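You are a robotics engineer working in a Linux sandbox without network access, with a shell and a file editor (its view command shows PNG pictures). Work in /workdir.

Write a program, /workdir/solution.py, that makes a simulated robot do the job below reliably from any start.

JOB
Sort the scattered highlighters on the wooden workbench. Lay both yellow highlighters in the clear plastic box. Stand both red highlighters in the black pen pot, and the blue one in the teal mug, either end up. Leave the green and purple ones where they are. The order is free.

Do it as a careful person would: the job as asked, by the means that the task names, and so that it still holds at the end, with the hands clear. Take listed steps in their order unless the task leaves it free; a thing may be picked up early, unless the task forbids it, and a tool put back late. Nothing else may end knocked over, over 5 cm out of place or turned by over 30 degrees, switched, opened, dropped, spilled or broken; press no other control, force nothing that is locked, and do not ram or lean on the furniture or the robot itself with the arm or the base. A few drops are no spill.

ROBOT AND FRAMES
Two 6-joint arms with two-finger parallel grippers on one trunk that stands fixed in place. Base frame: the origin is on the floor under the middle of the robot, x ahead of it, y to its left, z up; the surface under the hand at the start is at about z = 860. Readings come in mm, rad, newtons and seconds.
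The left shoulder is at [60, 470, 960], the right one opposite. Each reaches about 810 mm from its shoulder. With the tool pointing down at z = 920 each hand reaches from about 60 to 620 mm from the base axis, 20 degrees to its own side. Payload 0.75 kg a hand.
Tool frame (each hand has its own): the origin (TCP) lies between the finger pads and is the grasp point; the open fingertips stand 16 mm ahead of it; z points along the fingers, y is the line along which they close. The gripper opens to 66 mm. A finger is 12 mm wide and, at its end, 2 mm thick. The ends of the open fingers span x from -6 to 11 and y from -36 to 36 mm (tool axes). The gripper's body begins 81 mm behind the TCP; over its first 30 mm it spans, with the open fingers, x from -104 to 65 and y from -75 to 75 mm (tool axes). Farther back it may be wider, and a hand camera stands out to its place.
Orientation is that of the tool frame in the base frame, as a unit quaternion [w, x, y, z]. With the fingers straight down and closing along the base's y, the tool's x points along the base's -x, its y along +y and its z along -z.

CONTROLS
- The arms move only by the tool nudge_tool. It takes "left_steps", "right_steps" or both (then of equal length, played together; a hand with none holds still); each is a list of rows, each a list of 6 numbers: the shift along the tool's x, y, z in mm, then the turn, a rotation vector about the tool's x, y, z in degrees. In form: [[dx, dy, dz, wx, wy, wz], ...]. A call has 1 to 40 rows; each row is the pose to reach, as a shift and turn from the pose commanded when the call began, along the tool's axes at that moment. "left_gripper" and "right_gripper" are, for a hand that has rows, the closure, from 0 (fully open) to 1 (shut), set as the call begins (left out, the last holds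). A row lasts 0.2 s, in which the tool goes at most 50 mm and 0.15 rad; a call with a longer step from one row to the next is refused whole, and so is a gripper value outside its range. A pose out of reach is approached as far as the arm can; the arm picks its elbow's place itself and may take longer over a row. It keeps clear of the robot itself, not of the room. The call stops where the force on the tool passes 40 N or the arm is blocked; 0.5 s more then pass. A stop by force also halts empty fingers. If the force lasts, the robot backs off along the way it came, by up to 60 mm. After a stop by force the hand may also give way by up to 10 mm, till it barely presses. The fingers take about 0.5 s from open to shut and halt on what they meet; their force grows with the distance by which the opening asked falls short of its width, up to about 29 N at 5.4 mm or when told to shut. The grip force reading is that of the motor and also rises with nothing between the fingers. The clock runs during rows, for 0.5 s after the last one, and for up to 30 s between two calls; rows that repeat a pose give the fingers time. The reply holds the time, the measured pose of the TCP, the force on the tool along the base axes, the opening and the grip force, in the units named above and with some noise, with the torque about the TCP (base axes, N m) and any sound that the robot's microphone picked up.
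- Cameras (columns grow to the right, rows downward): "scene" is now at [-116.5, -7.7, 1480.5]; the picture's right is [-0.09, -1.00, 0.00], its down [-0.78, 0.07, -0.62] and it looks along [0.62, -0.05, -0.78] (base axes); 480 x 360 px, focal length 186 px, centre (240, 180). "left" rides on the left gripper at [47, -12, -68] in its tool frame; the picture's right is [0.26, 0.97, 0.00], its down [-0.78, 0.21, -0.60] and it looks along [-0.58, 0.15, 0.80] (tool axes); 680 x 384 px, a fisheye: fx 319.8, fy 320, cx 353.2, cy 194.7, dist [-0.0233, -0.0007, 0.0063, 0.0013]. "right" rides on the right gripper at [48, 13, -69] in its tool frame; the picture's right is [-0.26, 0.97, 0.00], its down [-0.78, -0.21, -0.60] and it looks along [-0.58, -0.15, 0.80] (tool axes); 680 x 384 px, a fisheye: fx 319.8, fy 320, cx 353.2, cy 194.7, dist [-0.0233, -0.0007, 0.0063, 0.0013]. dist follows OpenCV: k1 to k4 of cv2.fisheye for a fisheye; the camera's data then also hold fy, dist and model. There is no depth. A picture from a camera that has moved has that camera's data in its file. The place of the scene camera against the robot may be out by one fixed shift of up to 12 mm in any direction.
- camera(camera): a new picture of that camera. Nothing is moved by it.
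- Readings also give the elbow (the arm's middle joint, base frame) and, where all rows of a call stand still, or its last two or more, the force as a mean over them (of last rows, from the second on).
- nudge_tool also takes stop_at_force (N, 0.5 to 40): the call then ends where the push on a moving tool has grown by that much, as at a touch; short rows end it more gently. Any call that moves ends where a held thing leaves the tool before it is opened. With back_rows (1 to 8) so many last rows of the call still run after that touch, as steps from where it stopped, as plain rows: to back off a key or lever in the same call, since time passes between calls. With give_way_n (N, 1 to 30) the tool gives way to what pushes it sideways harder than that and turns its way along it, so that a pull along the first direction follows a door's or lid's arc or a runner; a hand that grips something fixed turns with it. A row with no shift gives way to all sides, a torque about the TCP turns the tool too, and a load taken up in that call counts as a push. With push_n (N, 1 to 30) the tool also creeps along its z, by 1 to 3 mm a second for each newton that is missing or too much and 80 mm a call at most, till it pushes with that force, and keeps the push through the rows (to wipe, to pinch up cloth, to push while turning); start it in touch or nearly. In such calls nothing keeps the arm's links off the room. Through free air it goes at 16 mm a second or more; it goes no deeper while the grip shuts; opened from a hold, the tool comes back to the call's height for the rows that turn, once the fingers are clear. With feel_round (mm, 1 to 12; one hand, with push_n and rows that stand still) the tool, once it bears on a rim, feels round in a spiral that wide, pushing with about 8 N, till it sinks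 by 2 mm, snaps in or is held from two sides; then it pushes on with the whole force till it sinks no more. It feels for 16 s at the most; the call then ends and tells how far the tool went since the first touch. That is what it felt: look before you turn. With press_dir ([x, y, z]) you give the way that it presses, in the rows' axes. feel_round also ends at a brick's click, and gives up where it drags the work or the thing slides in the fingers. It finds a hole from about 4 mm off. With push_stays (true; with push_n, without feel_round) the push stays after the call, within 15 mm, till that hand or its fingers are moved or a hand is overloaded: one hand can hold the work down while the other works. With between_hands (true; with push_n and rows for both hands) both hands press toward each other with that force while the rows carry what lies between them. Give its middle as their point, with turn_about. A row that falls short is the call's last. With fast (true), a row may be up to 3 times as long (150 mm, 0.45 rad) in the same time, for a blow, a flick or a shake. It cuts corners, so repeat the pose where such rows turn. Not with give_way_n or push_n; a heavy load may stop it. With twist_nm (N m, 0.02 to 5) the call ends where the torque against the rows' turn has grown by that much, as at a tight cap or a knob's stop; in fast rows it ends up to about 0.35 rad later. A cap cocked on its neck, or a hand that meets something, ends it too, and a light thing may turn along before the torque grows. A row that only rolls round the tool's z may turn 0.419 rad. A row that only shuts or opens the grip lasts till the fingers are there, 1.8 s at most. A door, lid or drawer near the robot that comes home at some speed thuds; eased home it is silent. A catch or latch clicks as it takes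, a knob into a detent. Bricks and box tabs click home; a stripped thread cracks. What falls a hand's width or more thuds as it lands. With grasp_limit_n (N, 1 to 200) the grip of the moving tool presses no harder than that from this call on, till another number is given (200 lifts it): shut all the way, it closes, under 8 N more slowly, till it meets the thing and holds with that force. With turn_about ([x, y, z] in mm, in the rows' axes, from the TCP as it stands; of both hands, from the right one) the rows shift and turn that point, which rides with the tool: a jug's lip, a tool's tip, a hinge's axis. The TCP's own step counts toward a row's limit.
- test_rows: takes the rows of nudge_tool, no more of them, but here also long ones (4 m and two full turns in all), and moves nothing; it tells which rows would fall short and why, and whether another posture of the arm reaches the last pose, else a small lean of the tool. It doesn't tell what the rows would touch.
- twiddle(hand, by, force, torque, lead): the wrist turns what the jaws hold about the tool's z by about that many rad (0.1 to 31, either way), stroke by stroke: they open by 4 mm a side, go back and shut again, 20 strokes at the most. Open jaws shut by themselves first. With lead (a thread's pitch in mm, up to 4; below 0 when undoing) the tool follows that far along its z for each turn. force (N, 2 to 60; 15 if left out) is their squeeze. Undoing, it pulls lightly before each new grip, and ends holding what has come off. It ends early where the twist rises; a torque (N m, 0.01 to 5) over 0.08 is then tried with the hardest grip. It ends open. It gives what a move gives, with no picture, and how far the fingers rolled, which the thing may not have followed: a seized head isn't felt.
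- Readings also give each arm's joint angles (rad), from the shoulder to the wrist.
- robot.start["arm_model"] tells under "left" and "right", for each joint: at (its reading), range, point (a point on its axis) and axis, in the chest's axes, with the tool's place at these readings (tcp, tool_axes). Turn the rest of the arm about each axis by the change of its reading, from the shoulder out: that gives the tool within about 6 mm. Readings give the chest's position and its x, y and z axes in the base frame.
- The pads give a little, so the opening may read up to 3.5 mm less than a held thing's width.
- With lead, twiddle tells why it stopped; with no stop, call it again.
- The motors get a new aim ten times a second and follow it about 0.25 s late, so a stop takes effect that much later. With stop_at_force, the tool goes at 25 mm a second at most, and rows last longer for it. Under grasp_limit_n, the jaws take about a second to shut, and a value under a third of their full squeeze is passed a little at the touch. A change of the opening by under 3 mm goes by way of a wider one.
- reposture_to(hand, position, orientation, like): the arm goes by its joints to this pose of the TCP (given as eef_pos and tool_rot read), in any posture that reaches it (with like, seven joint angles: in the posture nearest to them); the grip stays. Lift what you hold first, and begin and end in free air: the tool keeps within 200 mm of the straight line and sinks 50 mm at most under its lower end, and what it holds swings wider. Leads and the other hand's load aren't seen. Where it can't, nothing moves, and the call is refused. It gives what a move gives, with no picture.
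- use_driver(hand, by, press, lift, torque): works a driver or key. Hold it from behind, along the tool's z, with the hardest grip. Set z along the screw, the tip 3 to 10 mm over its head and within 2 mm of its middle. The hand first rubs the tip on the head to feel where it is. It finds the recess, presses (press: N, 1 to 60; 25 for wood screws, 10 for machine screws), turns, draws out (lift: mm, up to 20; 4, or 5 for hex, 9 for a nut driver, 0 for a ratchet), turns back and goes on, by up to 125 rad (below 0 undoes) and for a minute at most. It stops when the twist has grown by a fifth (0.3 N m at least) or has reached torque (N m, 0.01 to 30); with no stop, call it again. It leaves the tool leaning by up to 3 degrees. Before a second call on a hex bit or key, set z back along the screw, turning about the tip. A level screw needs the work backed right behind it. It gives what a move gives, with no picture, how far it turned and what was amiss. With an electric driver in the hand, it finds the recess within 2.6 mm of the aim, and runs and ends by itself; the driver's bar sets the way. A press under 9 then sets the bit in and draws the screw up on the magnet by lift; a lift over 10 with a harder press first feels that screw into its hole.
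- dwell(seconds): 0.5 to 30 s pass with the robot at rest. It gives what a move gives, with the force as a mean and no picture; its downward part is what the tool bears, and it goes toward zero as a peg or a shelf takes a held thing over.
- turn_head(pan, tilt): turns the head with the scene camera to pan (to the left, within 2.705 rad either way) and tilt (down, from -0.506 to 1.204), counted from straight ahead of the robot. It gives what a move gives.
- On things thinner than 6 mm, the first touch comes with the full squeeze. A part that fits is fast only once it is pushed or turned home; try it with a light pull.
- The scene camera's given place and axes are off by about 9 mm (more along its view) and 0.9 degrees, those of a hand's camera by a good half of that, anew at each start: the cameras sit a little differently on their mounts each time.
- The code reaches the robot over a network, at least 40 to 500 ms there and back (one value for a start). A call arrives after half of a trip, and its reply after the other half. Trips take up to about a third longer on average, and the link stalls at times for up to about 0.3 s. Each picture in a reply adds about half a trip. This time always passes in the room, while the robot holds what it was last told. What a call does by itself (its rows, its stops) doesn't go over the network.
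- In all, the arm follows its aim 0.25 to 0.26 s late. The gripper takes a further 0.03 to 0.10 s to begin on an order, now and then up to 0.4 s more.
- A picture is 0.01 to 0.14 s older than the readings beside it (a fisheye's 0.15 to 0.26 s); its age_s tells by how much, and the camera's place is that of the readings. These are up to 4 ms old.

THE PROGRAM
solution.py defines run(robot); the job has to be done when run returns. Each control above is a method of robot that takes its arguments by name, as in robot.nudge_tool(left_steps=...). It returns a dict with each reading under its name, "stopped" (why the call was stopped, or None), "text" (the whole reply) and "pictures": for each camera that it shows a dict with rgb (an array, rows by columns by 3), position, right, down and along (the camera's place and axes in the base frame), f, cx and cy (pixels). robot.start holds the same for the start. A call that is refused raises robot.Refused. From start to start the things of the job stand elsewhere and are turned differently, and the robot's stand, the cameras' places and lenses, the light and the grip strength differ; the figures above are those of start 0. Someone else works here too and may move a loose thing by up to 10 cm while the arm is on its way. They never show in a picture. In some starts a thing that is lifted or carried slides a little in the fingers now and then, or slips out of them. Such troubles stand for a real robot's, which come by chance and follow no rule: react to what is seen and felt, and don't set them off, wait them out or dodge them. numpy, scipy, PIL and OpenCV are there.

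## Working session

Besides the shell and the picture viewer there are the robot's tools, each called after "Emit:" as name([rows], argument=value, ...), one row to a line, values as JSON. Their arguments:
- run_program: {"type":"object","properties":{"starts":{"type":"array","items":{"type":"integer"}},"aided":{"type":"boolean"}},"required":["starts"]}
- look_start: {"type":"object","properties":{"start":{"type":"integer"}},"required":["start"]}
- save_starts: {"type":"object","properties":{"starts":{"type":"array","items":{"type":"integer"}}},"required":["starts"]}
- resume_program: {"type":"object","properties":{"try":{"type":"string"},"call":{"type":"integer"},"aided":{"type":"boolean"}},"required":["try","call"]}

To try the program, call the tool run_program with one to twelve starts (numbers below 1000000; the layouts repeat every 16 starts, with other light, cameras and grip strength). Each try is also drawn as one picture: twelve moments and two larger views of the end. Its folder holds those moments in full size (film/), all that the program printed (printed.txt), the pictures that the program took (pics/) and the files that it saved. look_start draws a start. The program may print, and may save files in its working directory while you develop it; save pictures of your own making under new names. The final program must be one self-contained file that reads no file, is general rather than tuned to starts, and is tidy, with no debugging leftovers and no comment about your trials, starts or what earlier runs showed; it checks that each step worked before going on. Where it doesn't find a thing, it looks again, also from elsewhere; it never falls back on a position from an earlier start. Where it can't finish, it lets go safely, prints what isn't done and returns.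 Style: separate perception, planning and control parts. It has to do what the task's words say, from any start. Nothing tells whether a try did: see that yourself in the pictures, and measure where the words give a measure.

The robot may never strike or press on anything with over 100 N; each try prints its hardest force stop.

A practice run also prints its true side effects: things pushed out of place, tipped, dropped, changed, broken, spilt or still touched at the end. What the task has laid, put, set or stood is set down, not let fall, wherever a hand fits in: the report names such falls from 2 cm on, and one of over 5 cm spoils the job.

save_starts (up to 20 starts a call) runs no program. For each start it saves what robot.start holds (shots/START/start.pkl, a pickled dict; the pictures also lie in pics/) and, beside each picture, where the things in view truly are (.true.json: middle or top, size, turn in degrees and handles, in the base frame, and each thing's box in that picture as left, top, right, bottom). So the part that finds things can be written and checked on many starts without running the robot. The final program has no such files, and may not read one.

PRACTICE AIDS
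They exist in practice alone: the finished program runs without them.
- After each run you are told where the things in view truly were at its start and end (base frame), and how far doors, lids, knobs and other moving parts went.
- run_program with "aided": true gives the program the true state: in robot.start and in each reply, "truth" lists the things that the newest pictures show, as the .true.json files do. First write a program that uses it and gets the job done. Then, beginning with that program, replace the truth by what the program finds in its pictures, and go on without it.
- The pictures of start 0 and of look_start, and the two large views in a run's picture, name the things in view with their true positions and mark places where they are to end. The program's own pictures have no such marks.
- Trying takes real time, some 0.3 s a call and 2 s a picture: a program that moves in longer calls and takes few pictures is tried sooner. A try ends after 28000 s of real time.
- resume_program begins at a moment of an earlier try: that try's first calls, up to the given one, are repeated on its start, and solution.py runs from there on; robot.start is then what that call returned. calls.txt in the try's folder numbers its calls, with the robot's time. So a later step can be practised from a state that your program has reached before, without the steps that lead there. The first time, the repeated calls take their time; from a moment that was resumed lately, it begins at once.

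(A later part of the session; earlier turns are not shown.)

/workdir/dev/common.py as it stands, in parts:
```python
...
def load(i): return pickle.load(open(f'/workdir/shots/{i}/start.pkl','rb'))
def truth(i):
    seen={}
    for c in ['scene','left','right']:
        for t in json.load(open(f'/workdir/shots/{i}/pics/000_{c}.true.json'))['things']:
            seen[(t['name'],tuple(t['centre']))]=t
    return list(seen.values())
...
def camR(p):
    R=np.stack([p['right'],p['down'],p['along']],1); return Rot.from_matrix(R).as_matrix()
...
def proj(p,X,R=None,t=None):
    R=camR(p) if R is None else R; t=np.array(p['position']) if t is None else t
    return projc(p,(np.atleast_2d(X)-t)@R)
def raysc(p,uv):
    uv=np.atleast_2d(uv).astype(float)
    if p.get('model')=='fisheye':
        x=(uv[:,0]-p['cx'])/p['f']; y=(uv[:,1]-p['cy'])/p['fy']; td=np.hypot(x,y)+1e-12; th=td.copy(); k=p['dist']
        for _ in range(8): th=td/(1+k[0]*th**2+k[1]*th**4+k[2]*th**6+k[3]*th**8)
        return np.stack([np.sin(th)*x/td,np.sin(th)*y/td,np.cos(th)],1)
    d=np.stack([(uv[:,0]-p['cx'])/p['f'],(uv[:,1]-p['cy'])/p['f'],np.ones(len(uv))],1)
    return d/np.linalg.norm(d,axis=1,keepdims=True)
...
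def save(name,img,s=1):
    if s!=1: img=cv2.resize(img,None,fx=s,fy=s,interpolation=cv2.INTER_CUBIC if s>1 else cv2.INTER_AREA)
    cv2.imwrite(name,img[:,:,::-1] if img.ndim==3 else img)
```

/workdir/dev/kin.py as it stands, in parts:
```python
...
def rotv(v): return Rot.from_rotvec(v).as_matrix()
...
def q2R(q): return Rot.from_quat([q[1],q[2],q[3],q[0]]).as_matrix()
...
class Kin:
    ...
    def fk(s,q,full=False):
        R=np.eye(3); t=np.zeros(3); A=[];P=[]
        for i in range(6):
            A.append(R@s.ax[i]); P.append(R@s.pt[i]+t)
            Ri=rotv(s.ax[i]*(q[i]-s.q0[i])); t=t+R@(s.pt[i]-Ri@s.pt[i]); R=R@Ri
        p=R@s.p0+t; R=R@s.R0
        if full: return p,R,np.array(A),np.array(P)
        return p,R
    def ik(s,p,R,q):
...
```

View /tmp/a.png

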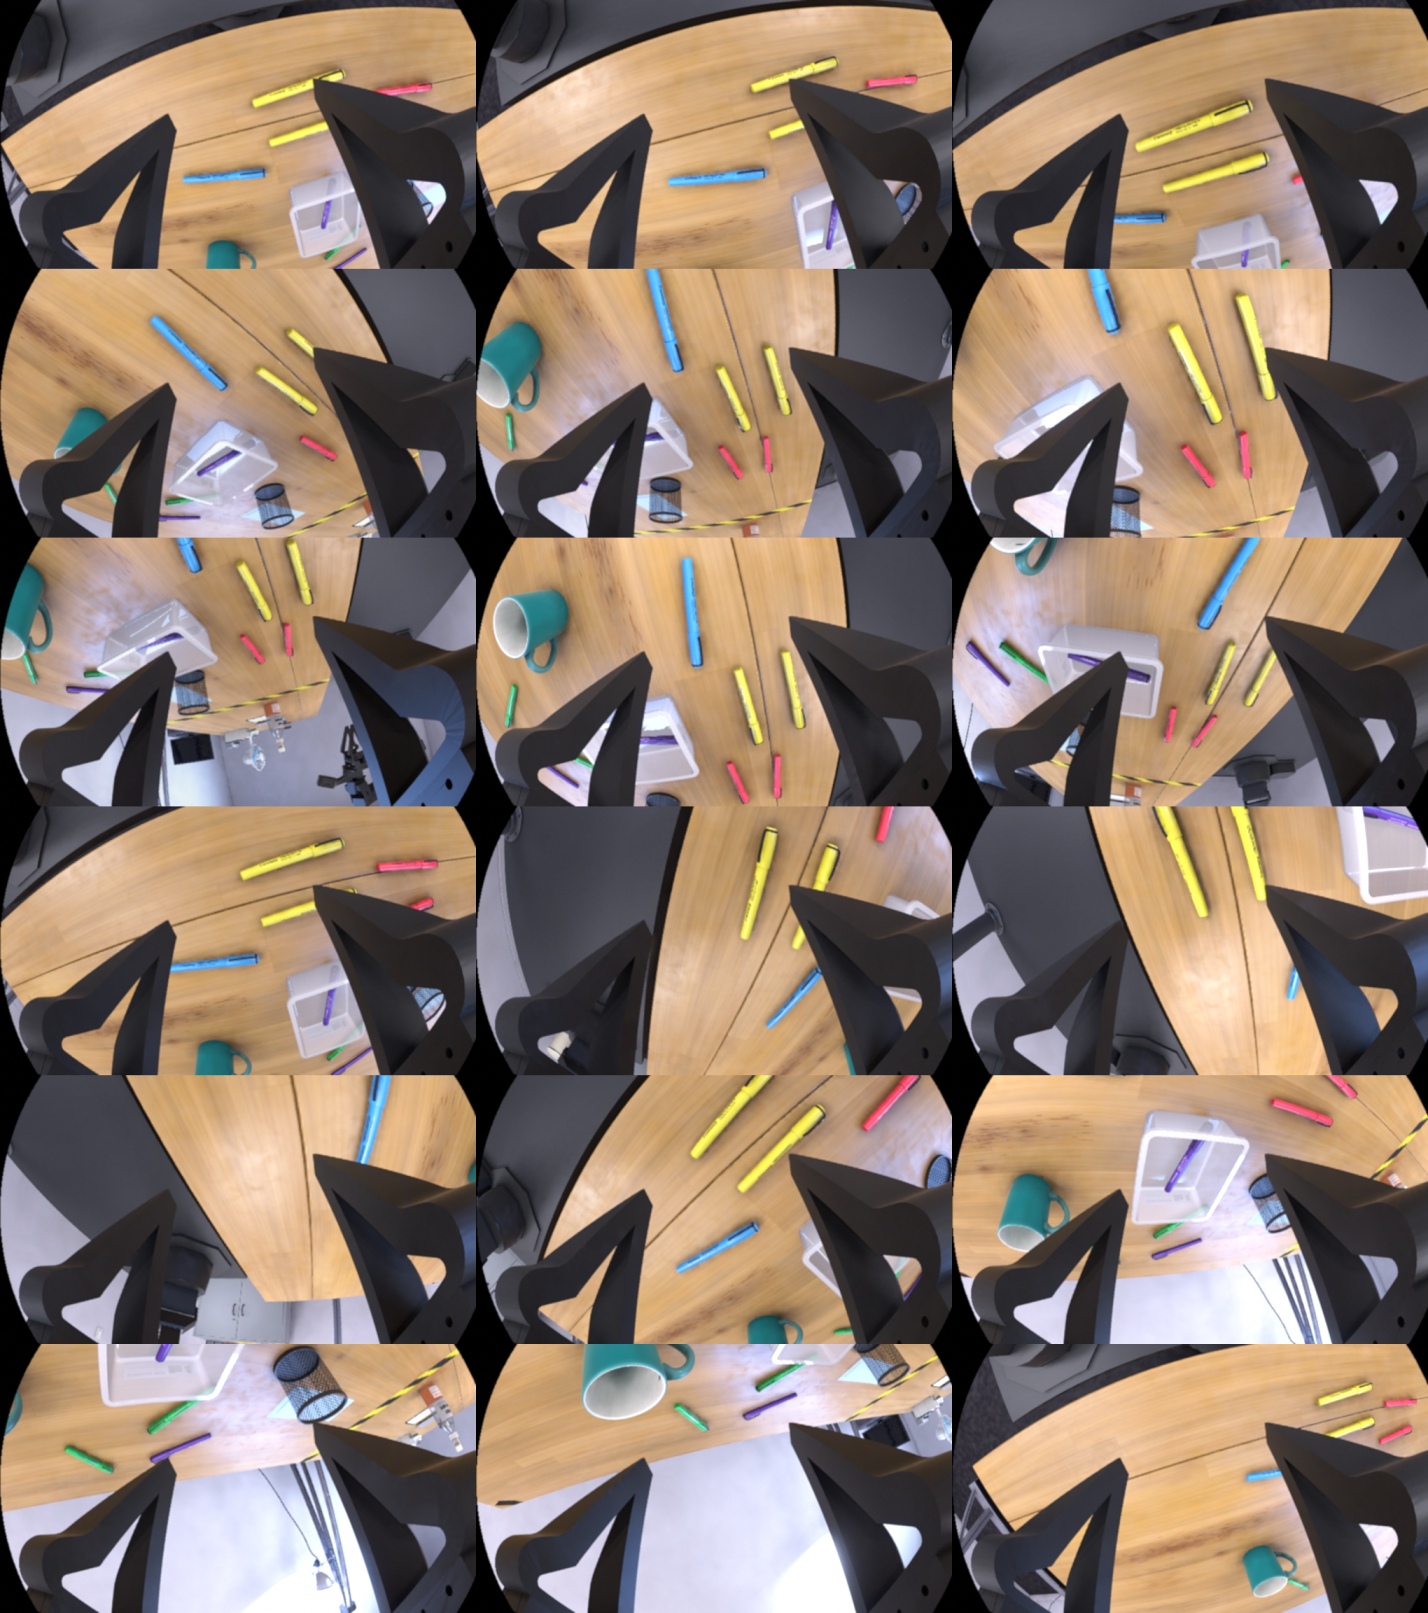

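```bash
cd /workdir/dev; python3 -c "
from common import *
st,L=pickle.load(open('../runs/003_start5/log.pkl','rb'))
P=[l[4]['pictures'] for l in L if l[1]=='pic']
ims=[p['right']['rgb'] for p in P if 'right' in p]
a=ims[10][120:320,240:490]; b=ims[22][120:320,230:480]; c=ims[23][0:200,120:370]; d=ims[23][0:200,340:590]
save('/tmp/a.png',np.vstack([np.hstack([a,b]),np.hstack([c,d])]),3)
"
```

```text
(no output)
```

View /tmp/a.png

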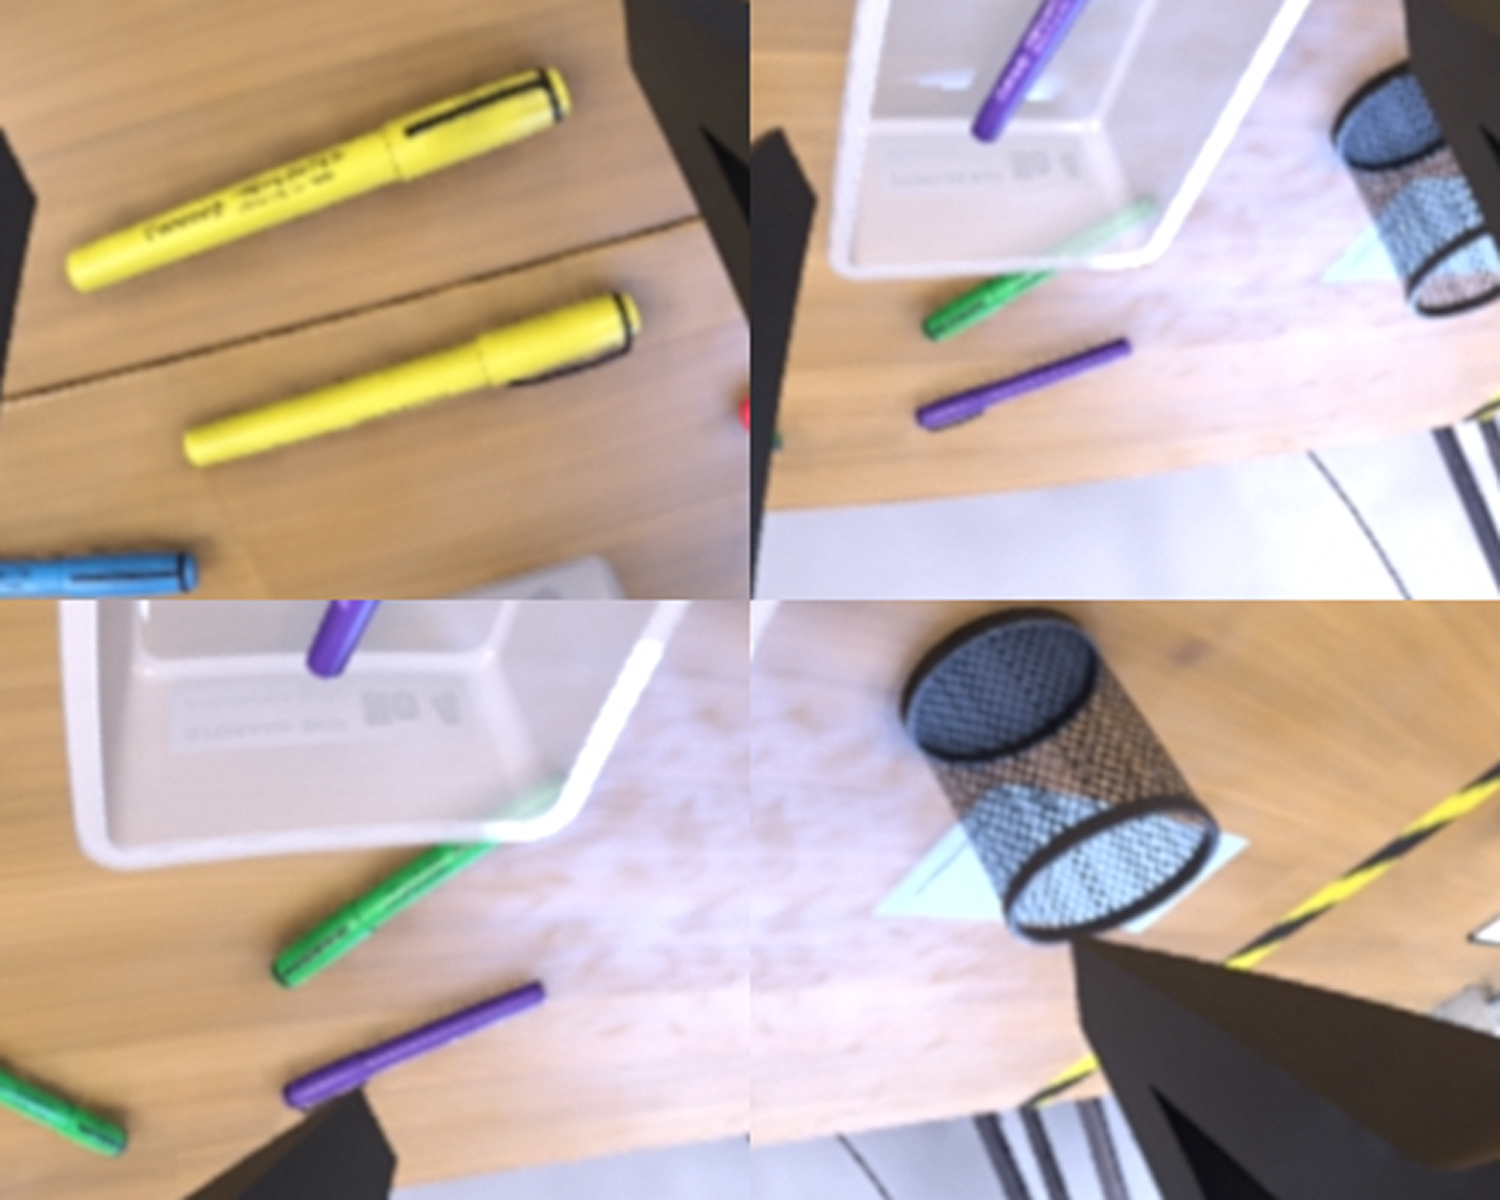

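```bash
cd /workdir/dev; cat > a3.py <<'EOF'
from common import *
from kin import *
from scipy.optimize import least_squares
import sys
np.set_printoptions(precision=1,suppress=True,linewidth=200)
def masks(rgb):
    hsv=cv2.cvtColor(cv2.GaussianBlur(rgb,(0,0),0.6).astype(np.float32)/255,cv2.COLOR_RGB2HSV); h,s,v=hsv.transpose(2,0,1)
    return {'y':(h>46)&(h<70)&(s>0.42)&(v>0.3),'r':((h>340)|(h<10))&(s>0.45)&(v>0.3),'b':(h>190)&(h<220)&(s>0.4)&(v>0.3)},v
def tpens(T):
    P=[]
    for t in T:
        if t['name']=='highlighter' and t['centre'][2]<869 and t['centre'][0]<500:
            a=np.radians(t['yaw']+90); u=np.array([np.cos(a),np.sin(a),0.015]); P.append((np.array(t['centre']),u))
    P.sort(key=lambda a:a[0][0]); return P
def boundary(p):
    M,v=masks(p['rgb']); dark=cv2.morphologyEx((v<0.3).astype(np.uint8),cv2.MORPH_OPEN,np.ones((7,7)))
    dark=cv2.dilate(dark,np.ones((9,9))); dark[:3]=1; dark[-3:]=1
    out={}
    for c,m in M.items():
        m=cv2.morphologyEx(m.astype(np.uint8),cv2.MORPH_CLOSE,np.ones((5,5)))
        pts=[]
        for k in cv2.findContours(m,cv2.RETR_EXTERNAL,cv2.CHAIN_APPROX_NONE)[0]:
            if cv2.contourArea(k)>40:
                k=k[:,0]; pts.append(k[dark[k[:,1],k[:,0]]==0][::2])
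        out[c]=np.vstack(pts) if pts else np.zeros((0,2))
    return out
def pres(D,o,c,u):
    a=c-60*u; w=a-o; b=D@u; s=np.clip((b*(D@w)-u@w)/(1-b*b),0,135); X=w+s[:,None]*u; l=(X*D).sum(1)
    d=np.linalg.norm(X-l[:,None]*D,axis=1); r=np.interp(s,[0,90,92,135],[5.6,7,8,7.8])
    return (d-r)/np.abs(l)*320+0.5
def getdata(run,start,side):
    st,L=pickle.load(open(run+'/log.pkl','rb')); k=Kin(st,side); out=[]; last=None
    for l in L:
        if l[0]==side and l[1]!='pic': last=l
        if l[0]==side and l[1]=='pic' and side in l[4]['pictures']:
            p=l[4]['pictures'][side]; r=last[4]
            Rm=q2R(r[side+'_tool_rot']); pm=np.array(r[side+'_eef_pos'])
            q=np.array(r[side+'_joint angles'])[k.idx]
            out.append(dict(p=p,R=camR(p),t=np.array(p['position']),Rm=Rm,pm=pm,q=q,qc=k.ik(last[2],last[3],q)[0],B=boundary(p)))
    return k,out,tpens(truth(start%16))
def assoc(d,pens,R,t,thr):
    A=[]
    for (c,u),col in zip(pens,'yrybr'):
        B=d['B'][col]
        if len(B):
            D=raysc(d['p'],B+0.0); e=pres(D@R.T,t,c,u); g=(np.abs(e)<thr)&((D@R.T)[:,2]<-0.1)
            if g.sum()>8: A.append((D[g],c,u))
    return A
def resid(A,R,t): return np.concatenate([pres(D@R.T,t,c,u) for D,c,u in A]) if A else np.zeros(0)
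if __name__=='__main__':
  for side,r0 in (('right',[7.1,8.1,1.8]),('left',[0,1.6,-2.5])):
    k,data,pens=getdata('../runs/003_start5',5,side)
    w0=np.radians(r0)
    for d in data:
        best=None
        for w in (w0,d['Rm']@np.diag([-1,1,-1])@w0):
            x=np.r_[np.degrees(w),0,0,0]
            def pose(x):
                dR=rotv(np.radians(x[:3])); return dR@d['R'],d['pm']+dR@(d['t']-d['pm'])+x[3:]
            for thr in (25,15,8,4,3):
                A=assoc(d,pens,*pose(x),thr)
                r=least_squares(lambda x:np.r_[resid(A,*pose(x)),x[3:]/5,(x[:3]-np.degrees(w))/5],x,loss='cauchy',f_scale=thr/3); x=r.x
            n=(np.abs(r.fun)<1.5).sum()
            if best is None or n>best[0]: best=(n,x,len(A),np.median(np.abs(r.fun)))
        x=best[1]; d['x']=x
        print(side,np.round(d['q'],2).tolist(),best[0],best[2],'base',x[:3],x[3:],'tool',d['Rm'].T@x[:3],d['Rm'].T@x[3:],round(best[3],2))
    pickle.dump((k,data,pens),open(f'/tmp/{side}5.pkl','wb'))
EOF
python3 a3.py
```

```text
right [1.1, 0.22, 1.17, -0.0, 1.76, 1.09] 348 4 base [8.  6.1 0.3] [-18.4   2.5   7.5] tool [-8.   6.1 -0.4] [18.4  2.4 -7.5] 0.66
right [1.04, 0.27, 1.1, -0.0, 1.79, 1.04] 389 4 base [8.2 3.4 0.7] [-24.6   7.3   0.3] tool [-8.2  3.4 -0.8] [24.6  7.3 -0.3] 0.52
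right [1.09, 0.24, 1.17, -0.0, 1.77, 1.09] 363 4 base [8.  6.  0.1] [-18.4   3.3   7.8] tool [-8.   6.  -0.4] [18.5  3.1 -7.6] 0.65
right [1.09, 0.25, 1.04, -0.0, 1.87, 1.09] 343 4 base [7.7 6.1 1.2] [-17.8   2.5   8.2] tool [-7.7  6.1 -1.3] [17.8  2.4 -8.1] 0.6
right [1.1, 0.24, 1.16, -0.0, 1.77, 1.1] 365 4 base [7.8 6.2 0.1] [-18.    3.8   7.5] tool [-7.8  6.2 -0.3] [18.1  3.6 -7.4] 0.59
right [1.1, 0.24, 1.16, 0.0, 1.77, 1.35] 353 5 base [ 7.4  7.3 -0. ] [-13.6   5.2  10.7] tool [-5.3  8.9 -0.3] [ 14.6   1.3 -10.7] 0.57
right [1.1, 0.24, 1.16, 0.0, 1.77, 1.1] 343 4 base [7.9 6.3 0.1] [-18.1   3.2   8.3] tool [-8.   6.2 -0.4] [18.2  3.  -8.1] 0.64
right [0.99, 0.32, 1.04, 0.23, 1.93, 1.06] 297 3 base [ 8.8  2.8 -0.5] [-24.    5.9   2.8] tool [-8.6  2.8 -1.9] [23.9  5.8  3.6] 0.53
right [1.09, 0.25, 1.16, 0.0, 1.78, 1.09] 354 4 base [8.1 6.2 0.2] [-18.    2.7   8. ] tool [-8.1  6.1 -0.5] [18.1  2.5 -7.7] 0.63
right [0.76, 0.39, 1.01, 0.26, 1.99, 0.84] 323 4 base [10.4  0.9 -0.6] [-21.4   8.2  10.7] tool [-9.9  0.9 -3.1] [23.8  8.1 -2.8] 0.52
right [1.19, 0.56, 0.92, 0.0, 1.69, 1.18] 367 4 base [ 5.8  4.4 -1.6] [-14.9  12.1  -4.1] tool [-5.8  4.4  1.5] [14.8 12.2  4. ] 0.53
right [0.75, 0.16, 1.35, -0.0, 1.67, -0.3] 235 4 base [ 9.2  5.8 -1.3] [-8.3 12.1 14.5] tool [-9.6 -5.   1. ] [ -5.8  13.3 -14.6] 0.66
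right [0.7, 0.21, 1.35, -0.0, 1.61, -0.87] 374 5 base [10.   4.  -1.3] [-12.    7.4   9.3] tool [ -4.1 -10.    1.1] [-7.3 12.1 -9.3] 0.66
right [0.85, 0.47, 1.12, -0.0, 1.57, -0.72] 370 5 base [ 9.   6.1 -1.8] [-9.2  5.  11.4] tool [-6.2 -9.   1.5] [ -4.7   9.4 -11.4] 0.72
right [0.53, 0.07, 1.62, 0.38, 1.28, -1.11] 59 4 base [15.2 14.   7.6] [ 52.2  27.1 -30.7] tool [-16.1 -14.9  -1.8] [-13.1 -53.1  37.5] 1.41
right [0.82, 0.59, 0.7, -0.27, 2.12, -0.86] 430 5 base [8.9 5.9 1.4] [-9.6  1.   0.3] tool [-5.1 -8.9 -3.5] [-0.9  9.6 -0.5] 0.62
right [0.57, 0.57, 0.76, -0.01, 1.84, -1.52] 341 5 base [10.7  4.5  0.5] [-3.   1.9  2.8] tool [  1.5 -11.5  -0.9] [-3.1  1.7 -2.7] 0.67
right [0.99, 0.34, 1.1, -0.0, 1.74, 0.99] 414 5 base [ 7.5  5.  -0.6] [-17.1  13.5   8.8] tool [-7.5  5.   0.3] [17.3 13.2 -8.9] 0.61
right [1.13, 0.68, 0.6, 0.0, 1.88, 2.17] 353 4 base [6.2 4.1 0.6] [-17.1   4.4  -0.4] tool [ 0.4  7.4 -0.7] [ 12.4 -12.6   0.4] 0.56
right [0.99, 0.7, 0.63, -0.0, 1.83, 2.56] 286 3 base [ 2.5 20.1  0.6] [30.6 16.3 -7.8] tool [20.1  2.6 -0.8] [16.2 30.7  7.6] 0.52
right [0.99, 0.55, 1.02, -0.19, 1.9, 2.53] 125 1 base [10.3  4.3 -0.2] [-20.   -2.4   2.2] tool [ 4.  10.3 -1.6] [ -3.  -20.   -0.7] 0.26
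right [1.0, 0.55, 0.84, -0.0, 1.78, 1.53] 378 4 base [8.2 4.9 0.2] [-13.2   2.6   7.8] tool [-4.6  8.4 -0.4] [12.7 -4.6 -7.7] 0.65
right [0.87, 0.36, 1.14, -0.11, 1.27, 0.27] 113 2 base [9.1 5.9 0.4] [1.3 4.  2.3] tool [-10.2  -0.4   3.8] [-4.   2.5 -0.8] 0.56
right [0.81, 0.72, 0.63, -0.08, 1.11, 0.12] 6 0 base [7.1 8.1 1.8] [0. 0. 0.] tool [-9.4  1.6  5.3] [0. 0. 0.] 0.0
right [0.5, 0.24, 1.45, 0.03, 0.72, -0.04] 6 0 base [7.1 8.1 1.8] [0. 0. 0.] tool [-8.8  3.4  5.5] [0. 0. 0.] 0.0
right [0.63, -0.37, 1.83, -0.0, 1.7, 0.63] 242 5 base [10.5  4.1 -0. ] [-7.7 12.7  7.9] tool [-10.5   4.1  -0.1] [ 7.7 12.7 -7.9] 0.45
left [1.1, 0.22, 1.18, 0.0, 1.76, 1.1] 386 5 base [-1.2 -1.9 -3.4] [-16.6   9.5  -1.6] tool [ 1.1 -2.   3.3] [16.6  9.4  1.8] 0.48
left [1.04, 0.28, 1.09, 0.0, 1.79, 1.04] 455 5 base [-1.1  0.  -3.1] [-11.9   9.1   9.5] tool [1.1 0.  3.1] [12.   9.2 -9.3] 0.53
left [1.09, 0.26, 1.15, 0.0, 1.78, 1.09] 370 5 base [-1.1 -1.4 -3.3] [-15.2   8.7   1.4] tool [ 1.1 -1.6  3.2] [15.2  8.7 -0.8] 0.45
left [1.09, 0.26, 1.02, 0.0, 1.88, 1.09] 390 5 base [-1.1  0.5 -3.4] [-10.1  10.7  10.6] tool [1.1 0.4 3.4] [ 10.2  10.9 -10.3] 0.55
left [1.1, 0.25, 1.17, 0.0, 1.77, 1.1] 364 5 base [-1.1 -1.7 -3.3] [-15.8   8.6   0.2] tool [ 1.  -1.8  3.3] [15.8  8.6  0.5] 0.53
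left [1.1, 0.25, 1.17, 0.0, 1.77, 1.36] 475 5 base [-0.7  0.7 -3. ] [-10.8   6.   12.8] tool [0.4 0.7 3. ] [  9.    9.1 -12.3] 0.52
left [1.1, 0.25, 1.17, 0.0, 1.77, 1.1] 372 5 base [-0.8  0.9 -3.1] [-9.5  8.  12.7] tool [0.8 0.8 3.1] [  9.7   8.5 -12.2] 0.52
left [1.0, 0.32, 1.04, 0.23, 1.93, 1.06] 303 4 base [-1.1 -0.5 -2.9] [-9.7  5.2  9.2] tool [ 0.3 -0.5  3.1] [11.7  5.4 -6.2] 0.58
left [1.09, 0.26, 1.16, 0.01, 1.77, 1.09] 366 5 base [-1.5 -1.6 -3.5] [-15.5  11.2   0.3] tool [ 1.4 -1.7  3.5] [15.5 11.2  0.4] 0.5
left [0.76, 0.4, 1.0, 0.26, 1.99, 0.84] 380 4 base [-5.1 -2.6 -3.1] [-15.2  20.8   6.3] tool [ 3.7 -2.7  4.7] [16.3 20.9 -0.4] 0.51
left [1.18, 0.57, 0.89, 0.0, 1.7, 1.18] 338 4 base [-0.3 -0.3 -2.8] [-11.7   6.6   9.2] tool [ 0.3 -0.3  2.8] [11.8  6.8 -9. ] 0.53
left [0.75, 0.17, 1.34, -0.0, 1.66, -0.3] 326 4 base [-2.   0.3 -2.3] [-5.2 12.1  8. ] tool [ 1.2 -1.6  2.3] [13.4  1.4 -7.5] 0.62
left [0.7, 0.2, 1.35, -0.0, 1.59, -0.86] 463 5 base [-2.4  1.2 -2.2] [ 1.4 13.6  8.1] tool [ 1.2 -2.4  2.2] [13.6  1.5 -8. ] 0.64
left [0.86, 0.47, 1.13, -0.0, 1.56, -0.72] 354 5 base [-1.5  2.1 -2. ] [ 3.6 11.8 11.8] tool [ 2.1 -1.5  2. ] [ 11.9   3.5 -11.7] 0.85
left [0.52, 0.07, 1.62, 0.38, 1.28, -1.12] 322 5 base [-1.9 -0.1 -1.5] [ 1.9 16.8  9.5] tool [ 0.5 -1.9  1.5] [ 11.6   1.6 -15.4] 0.67
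left [0.82, 0.59, 0.68, -0.27, 2.12, -0.86] 476 5 base [-2.8  3.  -2.3] [ 5.2 12.9  7.2] tool [ 2.  -2.8  3.2] [14.6  5.2 -2.4] 0.58
left [0.57, 0.57, 0.77, 0.0, 1.83, -1.52] 400 5 base [-3.3  2.2 -1.8] [ 5.5 14.6  0.9] tool [ 0.3 -3.9  2. ] [15.4 -2.5 -0.7] 0.58
left [0.99, 0.34, 1.1, 0.0, 1.74, 0.99] 501 5 base [-1.   0.5 -2.9] [-10.5   7.   12.4] tool [1.  0.4 2.9] [ 10.7   7.4 -11.9] 0.61
left [1.13, 0.68, 0.6, 0.0, 1.88, 2.17] 413 5 base [-0.2 -1.  -3. ] [-13.3   0.1   8. ] tool [ 1.  -0.4  3. ] [ 6.6 11.6 -8. ] 0.68
left [0.99, 0.7, 0.62, 0.0, 1.84, 2.56] 351 4 base [-3.  -5.5 -2.8] [-23.1   5.5  10.1] tool [5.5 2.9 2.7] [-5.6 23.2 -9.8] 0.41
left [1.0, 0.56, 1.0, -0.19, 1.91, 2.53] 202 2 base [-3.  -0.7 -2.7] [-9.9 11.4  0.9] tool [1.7 2.9 2.3] [-10.8   9.9   3.6] 0.54
left [1.0, 0.55, 0.83, -0.0, 1.78, 1.52] 366 5 base [-0.  -2.7 -2.4] [-19.5   0.6   4.8] tool [ 1.3 -2.4  2.3] [16.6 10.3 -4.6] 0.67
left [0.87, 0.36, 1.13, -0.12, 1.28, 0.27] 110 2 base [ 0.7  2.8 -2.9] [ 1.3 17.7 19.2] tool [2.1 2.6 2.3] [  1.2  15.5 -21. ] 0.39
left [0.81, 0.74, 0.62, -0.08, 1.12, 0.12] 6 0 base [ 0.   1.6 -2.5] [0. 0. 0.] tool [2.4 1.2 1.3] [0. 0. 0.] 0.0
left [0.5, 0.25, 1.43, 0.02, 0.74, -0.03] 6 0 base [ 0.   1.6 -2.5] [0. 0. 0.] tool [2.3 1.4 1.3] [0. 0. 0.] 0.0
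left [0.63, -0.37, 1.82, -0.0, 1.7, 0.62] 288 5 base [-2.1  0.5 -3.1] [-6.2  7.3  4.3] tool [2.1 0.4 3.2] [ 6.3  7.3 -4.1] 0.51
```

```bash
cd /workdir/dev; cat > a4.py <<'EOF'
from a3 import *
def grav(k,q):
    p,R,A,P=k.fk(q,True)
    C=[(P[1]+P[2])/2,(P[2]+P[3])/2,P[4]*.6+P[3]*.4,p-R[:,2]*110]; m=[0.8,0.35,0.45,0.7]; first=[1,2,3,5]
    t=np.zeros(6)
    for c,mm,f in zip(C,m,first):
        for j in range(f+1): t[j]+=A[j]@np.cross((c-P[j])/1000,[0,0,-9.81*mm])
    return t
BL={'off':6,'mount':6,'flex':4,'base':6,'wrot':3,'wtr':3,'lash':6,'f':1,'len':1}
def model(k,d,x):
    q=d['q']+np.radians(x['off'])+np.radians(np.r_[0,x['flex'],0]*d['g'])+np.radians(x['lash'])*d['sg']
    p0,R0=d['fk']; p,R=k.fk(q); p=p+d['pm']-p0
    Rb=rotv(np.radians(x['base'][:3])); p=k.pt[1]+Rb@(p-k.pt[1])+x['base'][3:]; R=rotv(np.radians(x['wrot']))@Rb@R
    Rc=R0.T@d['R']; tc=R0.T@(d['t']-d['pm'])
    return R@rotv(np.radians(x['mount'][:3]))@Rc,p+R@(tc+x['mount'][3:]),p,R
def fit(k,data,pens,use,init=None,verbose=True):
    def un(v):
        x={b:np.zeros(n) for b,n in BL.items()}; i=0
        for b in use: x[b]=v[i:i+BL[b]]; i+=BL[b]
        return x
    v=np.concatenate([init[b] if init and b in init else np.zeros(BL[b]) for b in use])
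    for it,thr in enumerate((3,5,3)):
        As=[]
        for d in data:
            if it==0 and 'x' in d and init is None:
                x=d['x']; dR=rotv(np.radians(x[:3])); R,t=dR@d['R'],d['pm']+dR@(d['t']-d['pm'])+x[3:]
            else: R,t=model(k,d,un(v))[:2]
            As.append([(D[::2],c,u) for D,c,u in assoc(d,pens,R,t,thr)])
        def f(v):
            x=un(v)
            def sc(A):
                if 'f' not in use: return A
                o=[]
                for D,c,u in A:
                    th=np.arccos(D[:,2]); t2=th*(1+x['f'][0]/100); o.append((np.c_[D[:,:2]*(np.sin(t2)/np.sin(th))[:,None],np.cos(t2)],c,u))
                return o
            return np.concatenate([resid(sc(A),*model(k,d,x)[:2]) for A,d in zip(As,data)]+[v/10])
        r=least_squares(f,v,loss='soft_l1',f_scale=1,max_nfev=25); v=r.x
    x=un(v)
    if verbose: print(use,'n',len(r.fun),'rms',np.sqrt(np.mean(r.fun**2)).round(3),{b:x[b].round(2).tolist() for b in use})
    return x
def prep(k,data):
    for d in data:
        d['q']=k.ik(d['pm'],d['Rm'],d['q'])[0]; d['g']=grav(k,d['q']); d['fk']=k.fk(d['q']); d['sg']=np.tanh((d['q']-d['qc']-np.array([0,.018,.014,0,0,0]))/0.004)
if __name__=='__main__':
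  for side in ('right','left'):
    k,data,pens=pickle.load(open(f'/tmp/{side}5.pkl','rb'))
    data=[d for i,d in enumerate(data) if i not in (14,23,24)]; prep(k,data)
    for use in (['mount','wrot','base'],['off','mount'],['off','mount','flex'],['off','mount','base'],['off','mount','flex','lash'],['off','mount','flex','f']):
        fit(k,data,pens,use)
EOF
time python3 a4.py
```

```text
['mount', 'wrot', 'base'] n 3436 rms 1.422 {'mount': [3.71, 0.64, -7.26, 1.07, 12.13, -33.89], 'wrot': [9.8, 10.31, -9.76], 'base': [0.51, -8.37, 2.38, 5.12, 3.12, -73.52]}
['off', 'mount'] n 3997 rms 1.266 {'off': [-2.51, -1.15, 0.41, 9.96, -1.44, -21.47], 'mount': [-0.53, -1.13, 20.48, -2.99, 15.51, 1.98]}
['off', 'mount', 'flex'] n 4197 rms 1.177 {'off': [-2.51, -4.41, 6.85, 9.8, -2.22, -56.94], 'mount': [-0.19, -0.14, 55.94, -32.16, 34.11, 1.85], 'flex': [0.28, -1.4, 3.34, 0.55]}
['off', 'mount', 'base'] n 4280 rms 1.109 {'off': [-1.83, 1.01, -1.21, 9.8, -1.89, 0.92], 'mount': [0.12, -0.06, -2.78, -0.12, 0.78, -1.52], 'base': [1.06, -0.63, -1.62, -14.91, -8.85, -2.67]}
['off', 'mount', 'flex', 'lash'] n 4235 rms 1.152 {'off': [-2.61, -4.22, 6.3, 9.91, -1.89, -29.4], 'mount': [-0.21, -0.06, 28.36, -12.07, 21.69, 2.57], 'flex': [0.26, -1.35, 2.43, 1.16], 'lash': [-0.03, -0.08, -0.07, 0.16, 0.01, -0.08]}
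['off', 'mount', 'flex', 'f'] n 3163 rms 1.075 {'off': [-2.55, -4.36, 6.28, 9.88, -2.45, -28.72], 'mount': [-0.32, -0.55, 27.34, 0.77, 29.4, -13.31], 'flex': [0.24, -1.18, 3.74, 0.36], 'f': [-5.26]}
['mount', 'wrot', 'base'] n 4744 rms 1.155 {'mount': [-0.55, -0.84, 3.21, 11.59, 2.63, -12.23], 'wrot': [-0.21, 1.69, 0.88], 'base': [-0.65, -1.26, -0.19, -0.12, 2.93, -12.72]}
['off', 'mount'] n 4801 rms 1.074 {'off': [-0.59, -0.1, 0.07, 1.37, 0.37, 2.64], 'mount': [-0.17, -0.84, 5.45, 12.04, 6.77, -10.36]}
['off', 'mount', 'flex'] n 4805 rms 1.071 {'off': [-0.59, -0.47, 1.59, 1.35, 0.32, 6.58], 'mount': [-0.19, -0.83, 9.42, 12.17, 10.59, -9.4], 'flex': [0.02, -0.4, 0.36, 0.82]}
['off', 'mount', 'base'] n 4830 rms 1.047 {'off': [-0.31, 0.77, -0.03, 1.48, 0.28, 1.13], 'mount': [-0.2, -0.62, 3.93, 10.31, 5.01, -11.09], 'base': [-0.73, -1.35, 0.18, -0.92, 2.78, -6.05]}
['off', 'mount', 'flex', 'lash'] n 4818 rms 1.06 {'off': [-0.58, -0.54, 2.33, 1.32, 0.18, 10.8], 'mount': [-0.1, -0.91, 13.63, 12.44, 15.1, -10.09], 'flex': [0.03, -0.56, -0.48, 0.87], 'lash': [-0.01, 0.02, 0.0, 0.1, -0.01, -0.0]}
['off', 'mount', 'flex', 'f'] n 4804 rms 1.072 {'off': [-0.61, -0.49, 1.52, 1.36, 0.29, 5.05], 'mount': [-0.19, -0.81, 7.9, 12.86, 9.0, -10.68], 'flex': [0.03, -0.36, 0.34, 0.74], 'f': [-0.34]}
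real	0m38.799s
user	1m13.780s
sys	0m0.100s
```

```bash
cd /workdir/dev; cat > a5.py <<'EOF'
from a4 import *
def ortho(p,R,t,res=1.0,box=(200,900,-450,450),z=860):
    xs=np.arange(box[1],box[0],-res); ys=np.arange(box[3],box[2],-res)
    X=np.stack(np.broadcast_arrays(xs[:,None],ys[None,:],np.full((1,1),z)),-1).reshape(-1,3)
    uv=proj(p,X,R,t).reshape(len(xs),len(ys),2).astype(np.float32)
    return cv2.remap(p['rgb'],uv[...,0],uv[...,1],cv2.INTER_CUBIC)
if __name__=='__main__':
  ims=[]
  for side in ('right',):
    k,data,pens=pickle.load(open(f'/tmp/{side}5.pkl','rb'))
    alld=data; prep(k,data); data=[d for i,d in enumerate(data) if i not in (14,23,24)]
    x=fit(k,data,pens,['off','mount','base'])
    for i in (0,12,15,22):
        R,t=model(k,alld[i],x)[:2]; o=ortho(alld[i]['p'],R,t)
        g=np.log(o[...,0].astype(np.float32)+10); h=cv2.GaussianBlur(g,(0,0),1.2)-cv2.GaussianBlur(g,(0,0),8)
        ims.append(np.clip(128+h*2500,0,255).astype(np.uint8))
  save('/tmp/a.png',np.vstack([np.hstack(ims[:2]),np.hstack(ims[2:])]),0.9)
EOF
python3 a5.py
```

```text
['off', 'mount', 'base'] n 4280 rms 1.109 {'off': [-1.83, 1.01, -1.21, 9.8, -1.89, 0.92], 'mount': [0.12, -0.06, -2.78, -0.12, 0.78, -1.52], 'base': [1.06, -0.63, -1.62, -14.91, -8.85, -2.67]}
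```

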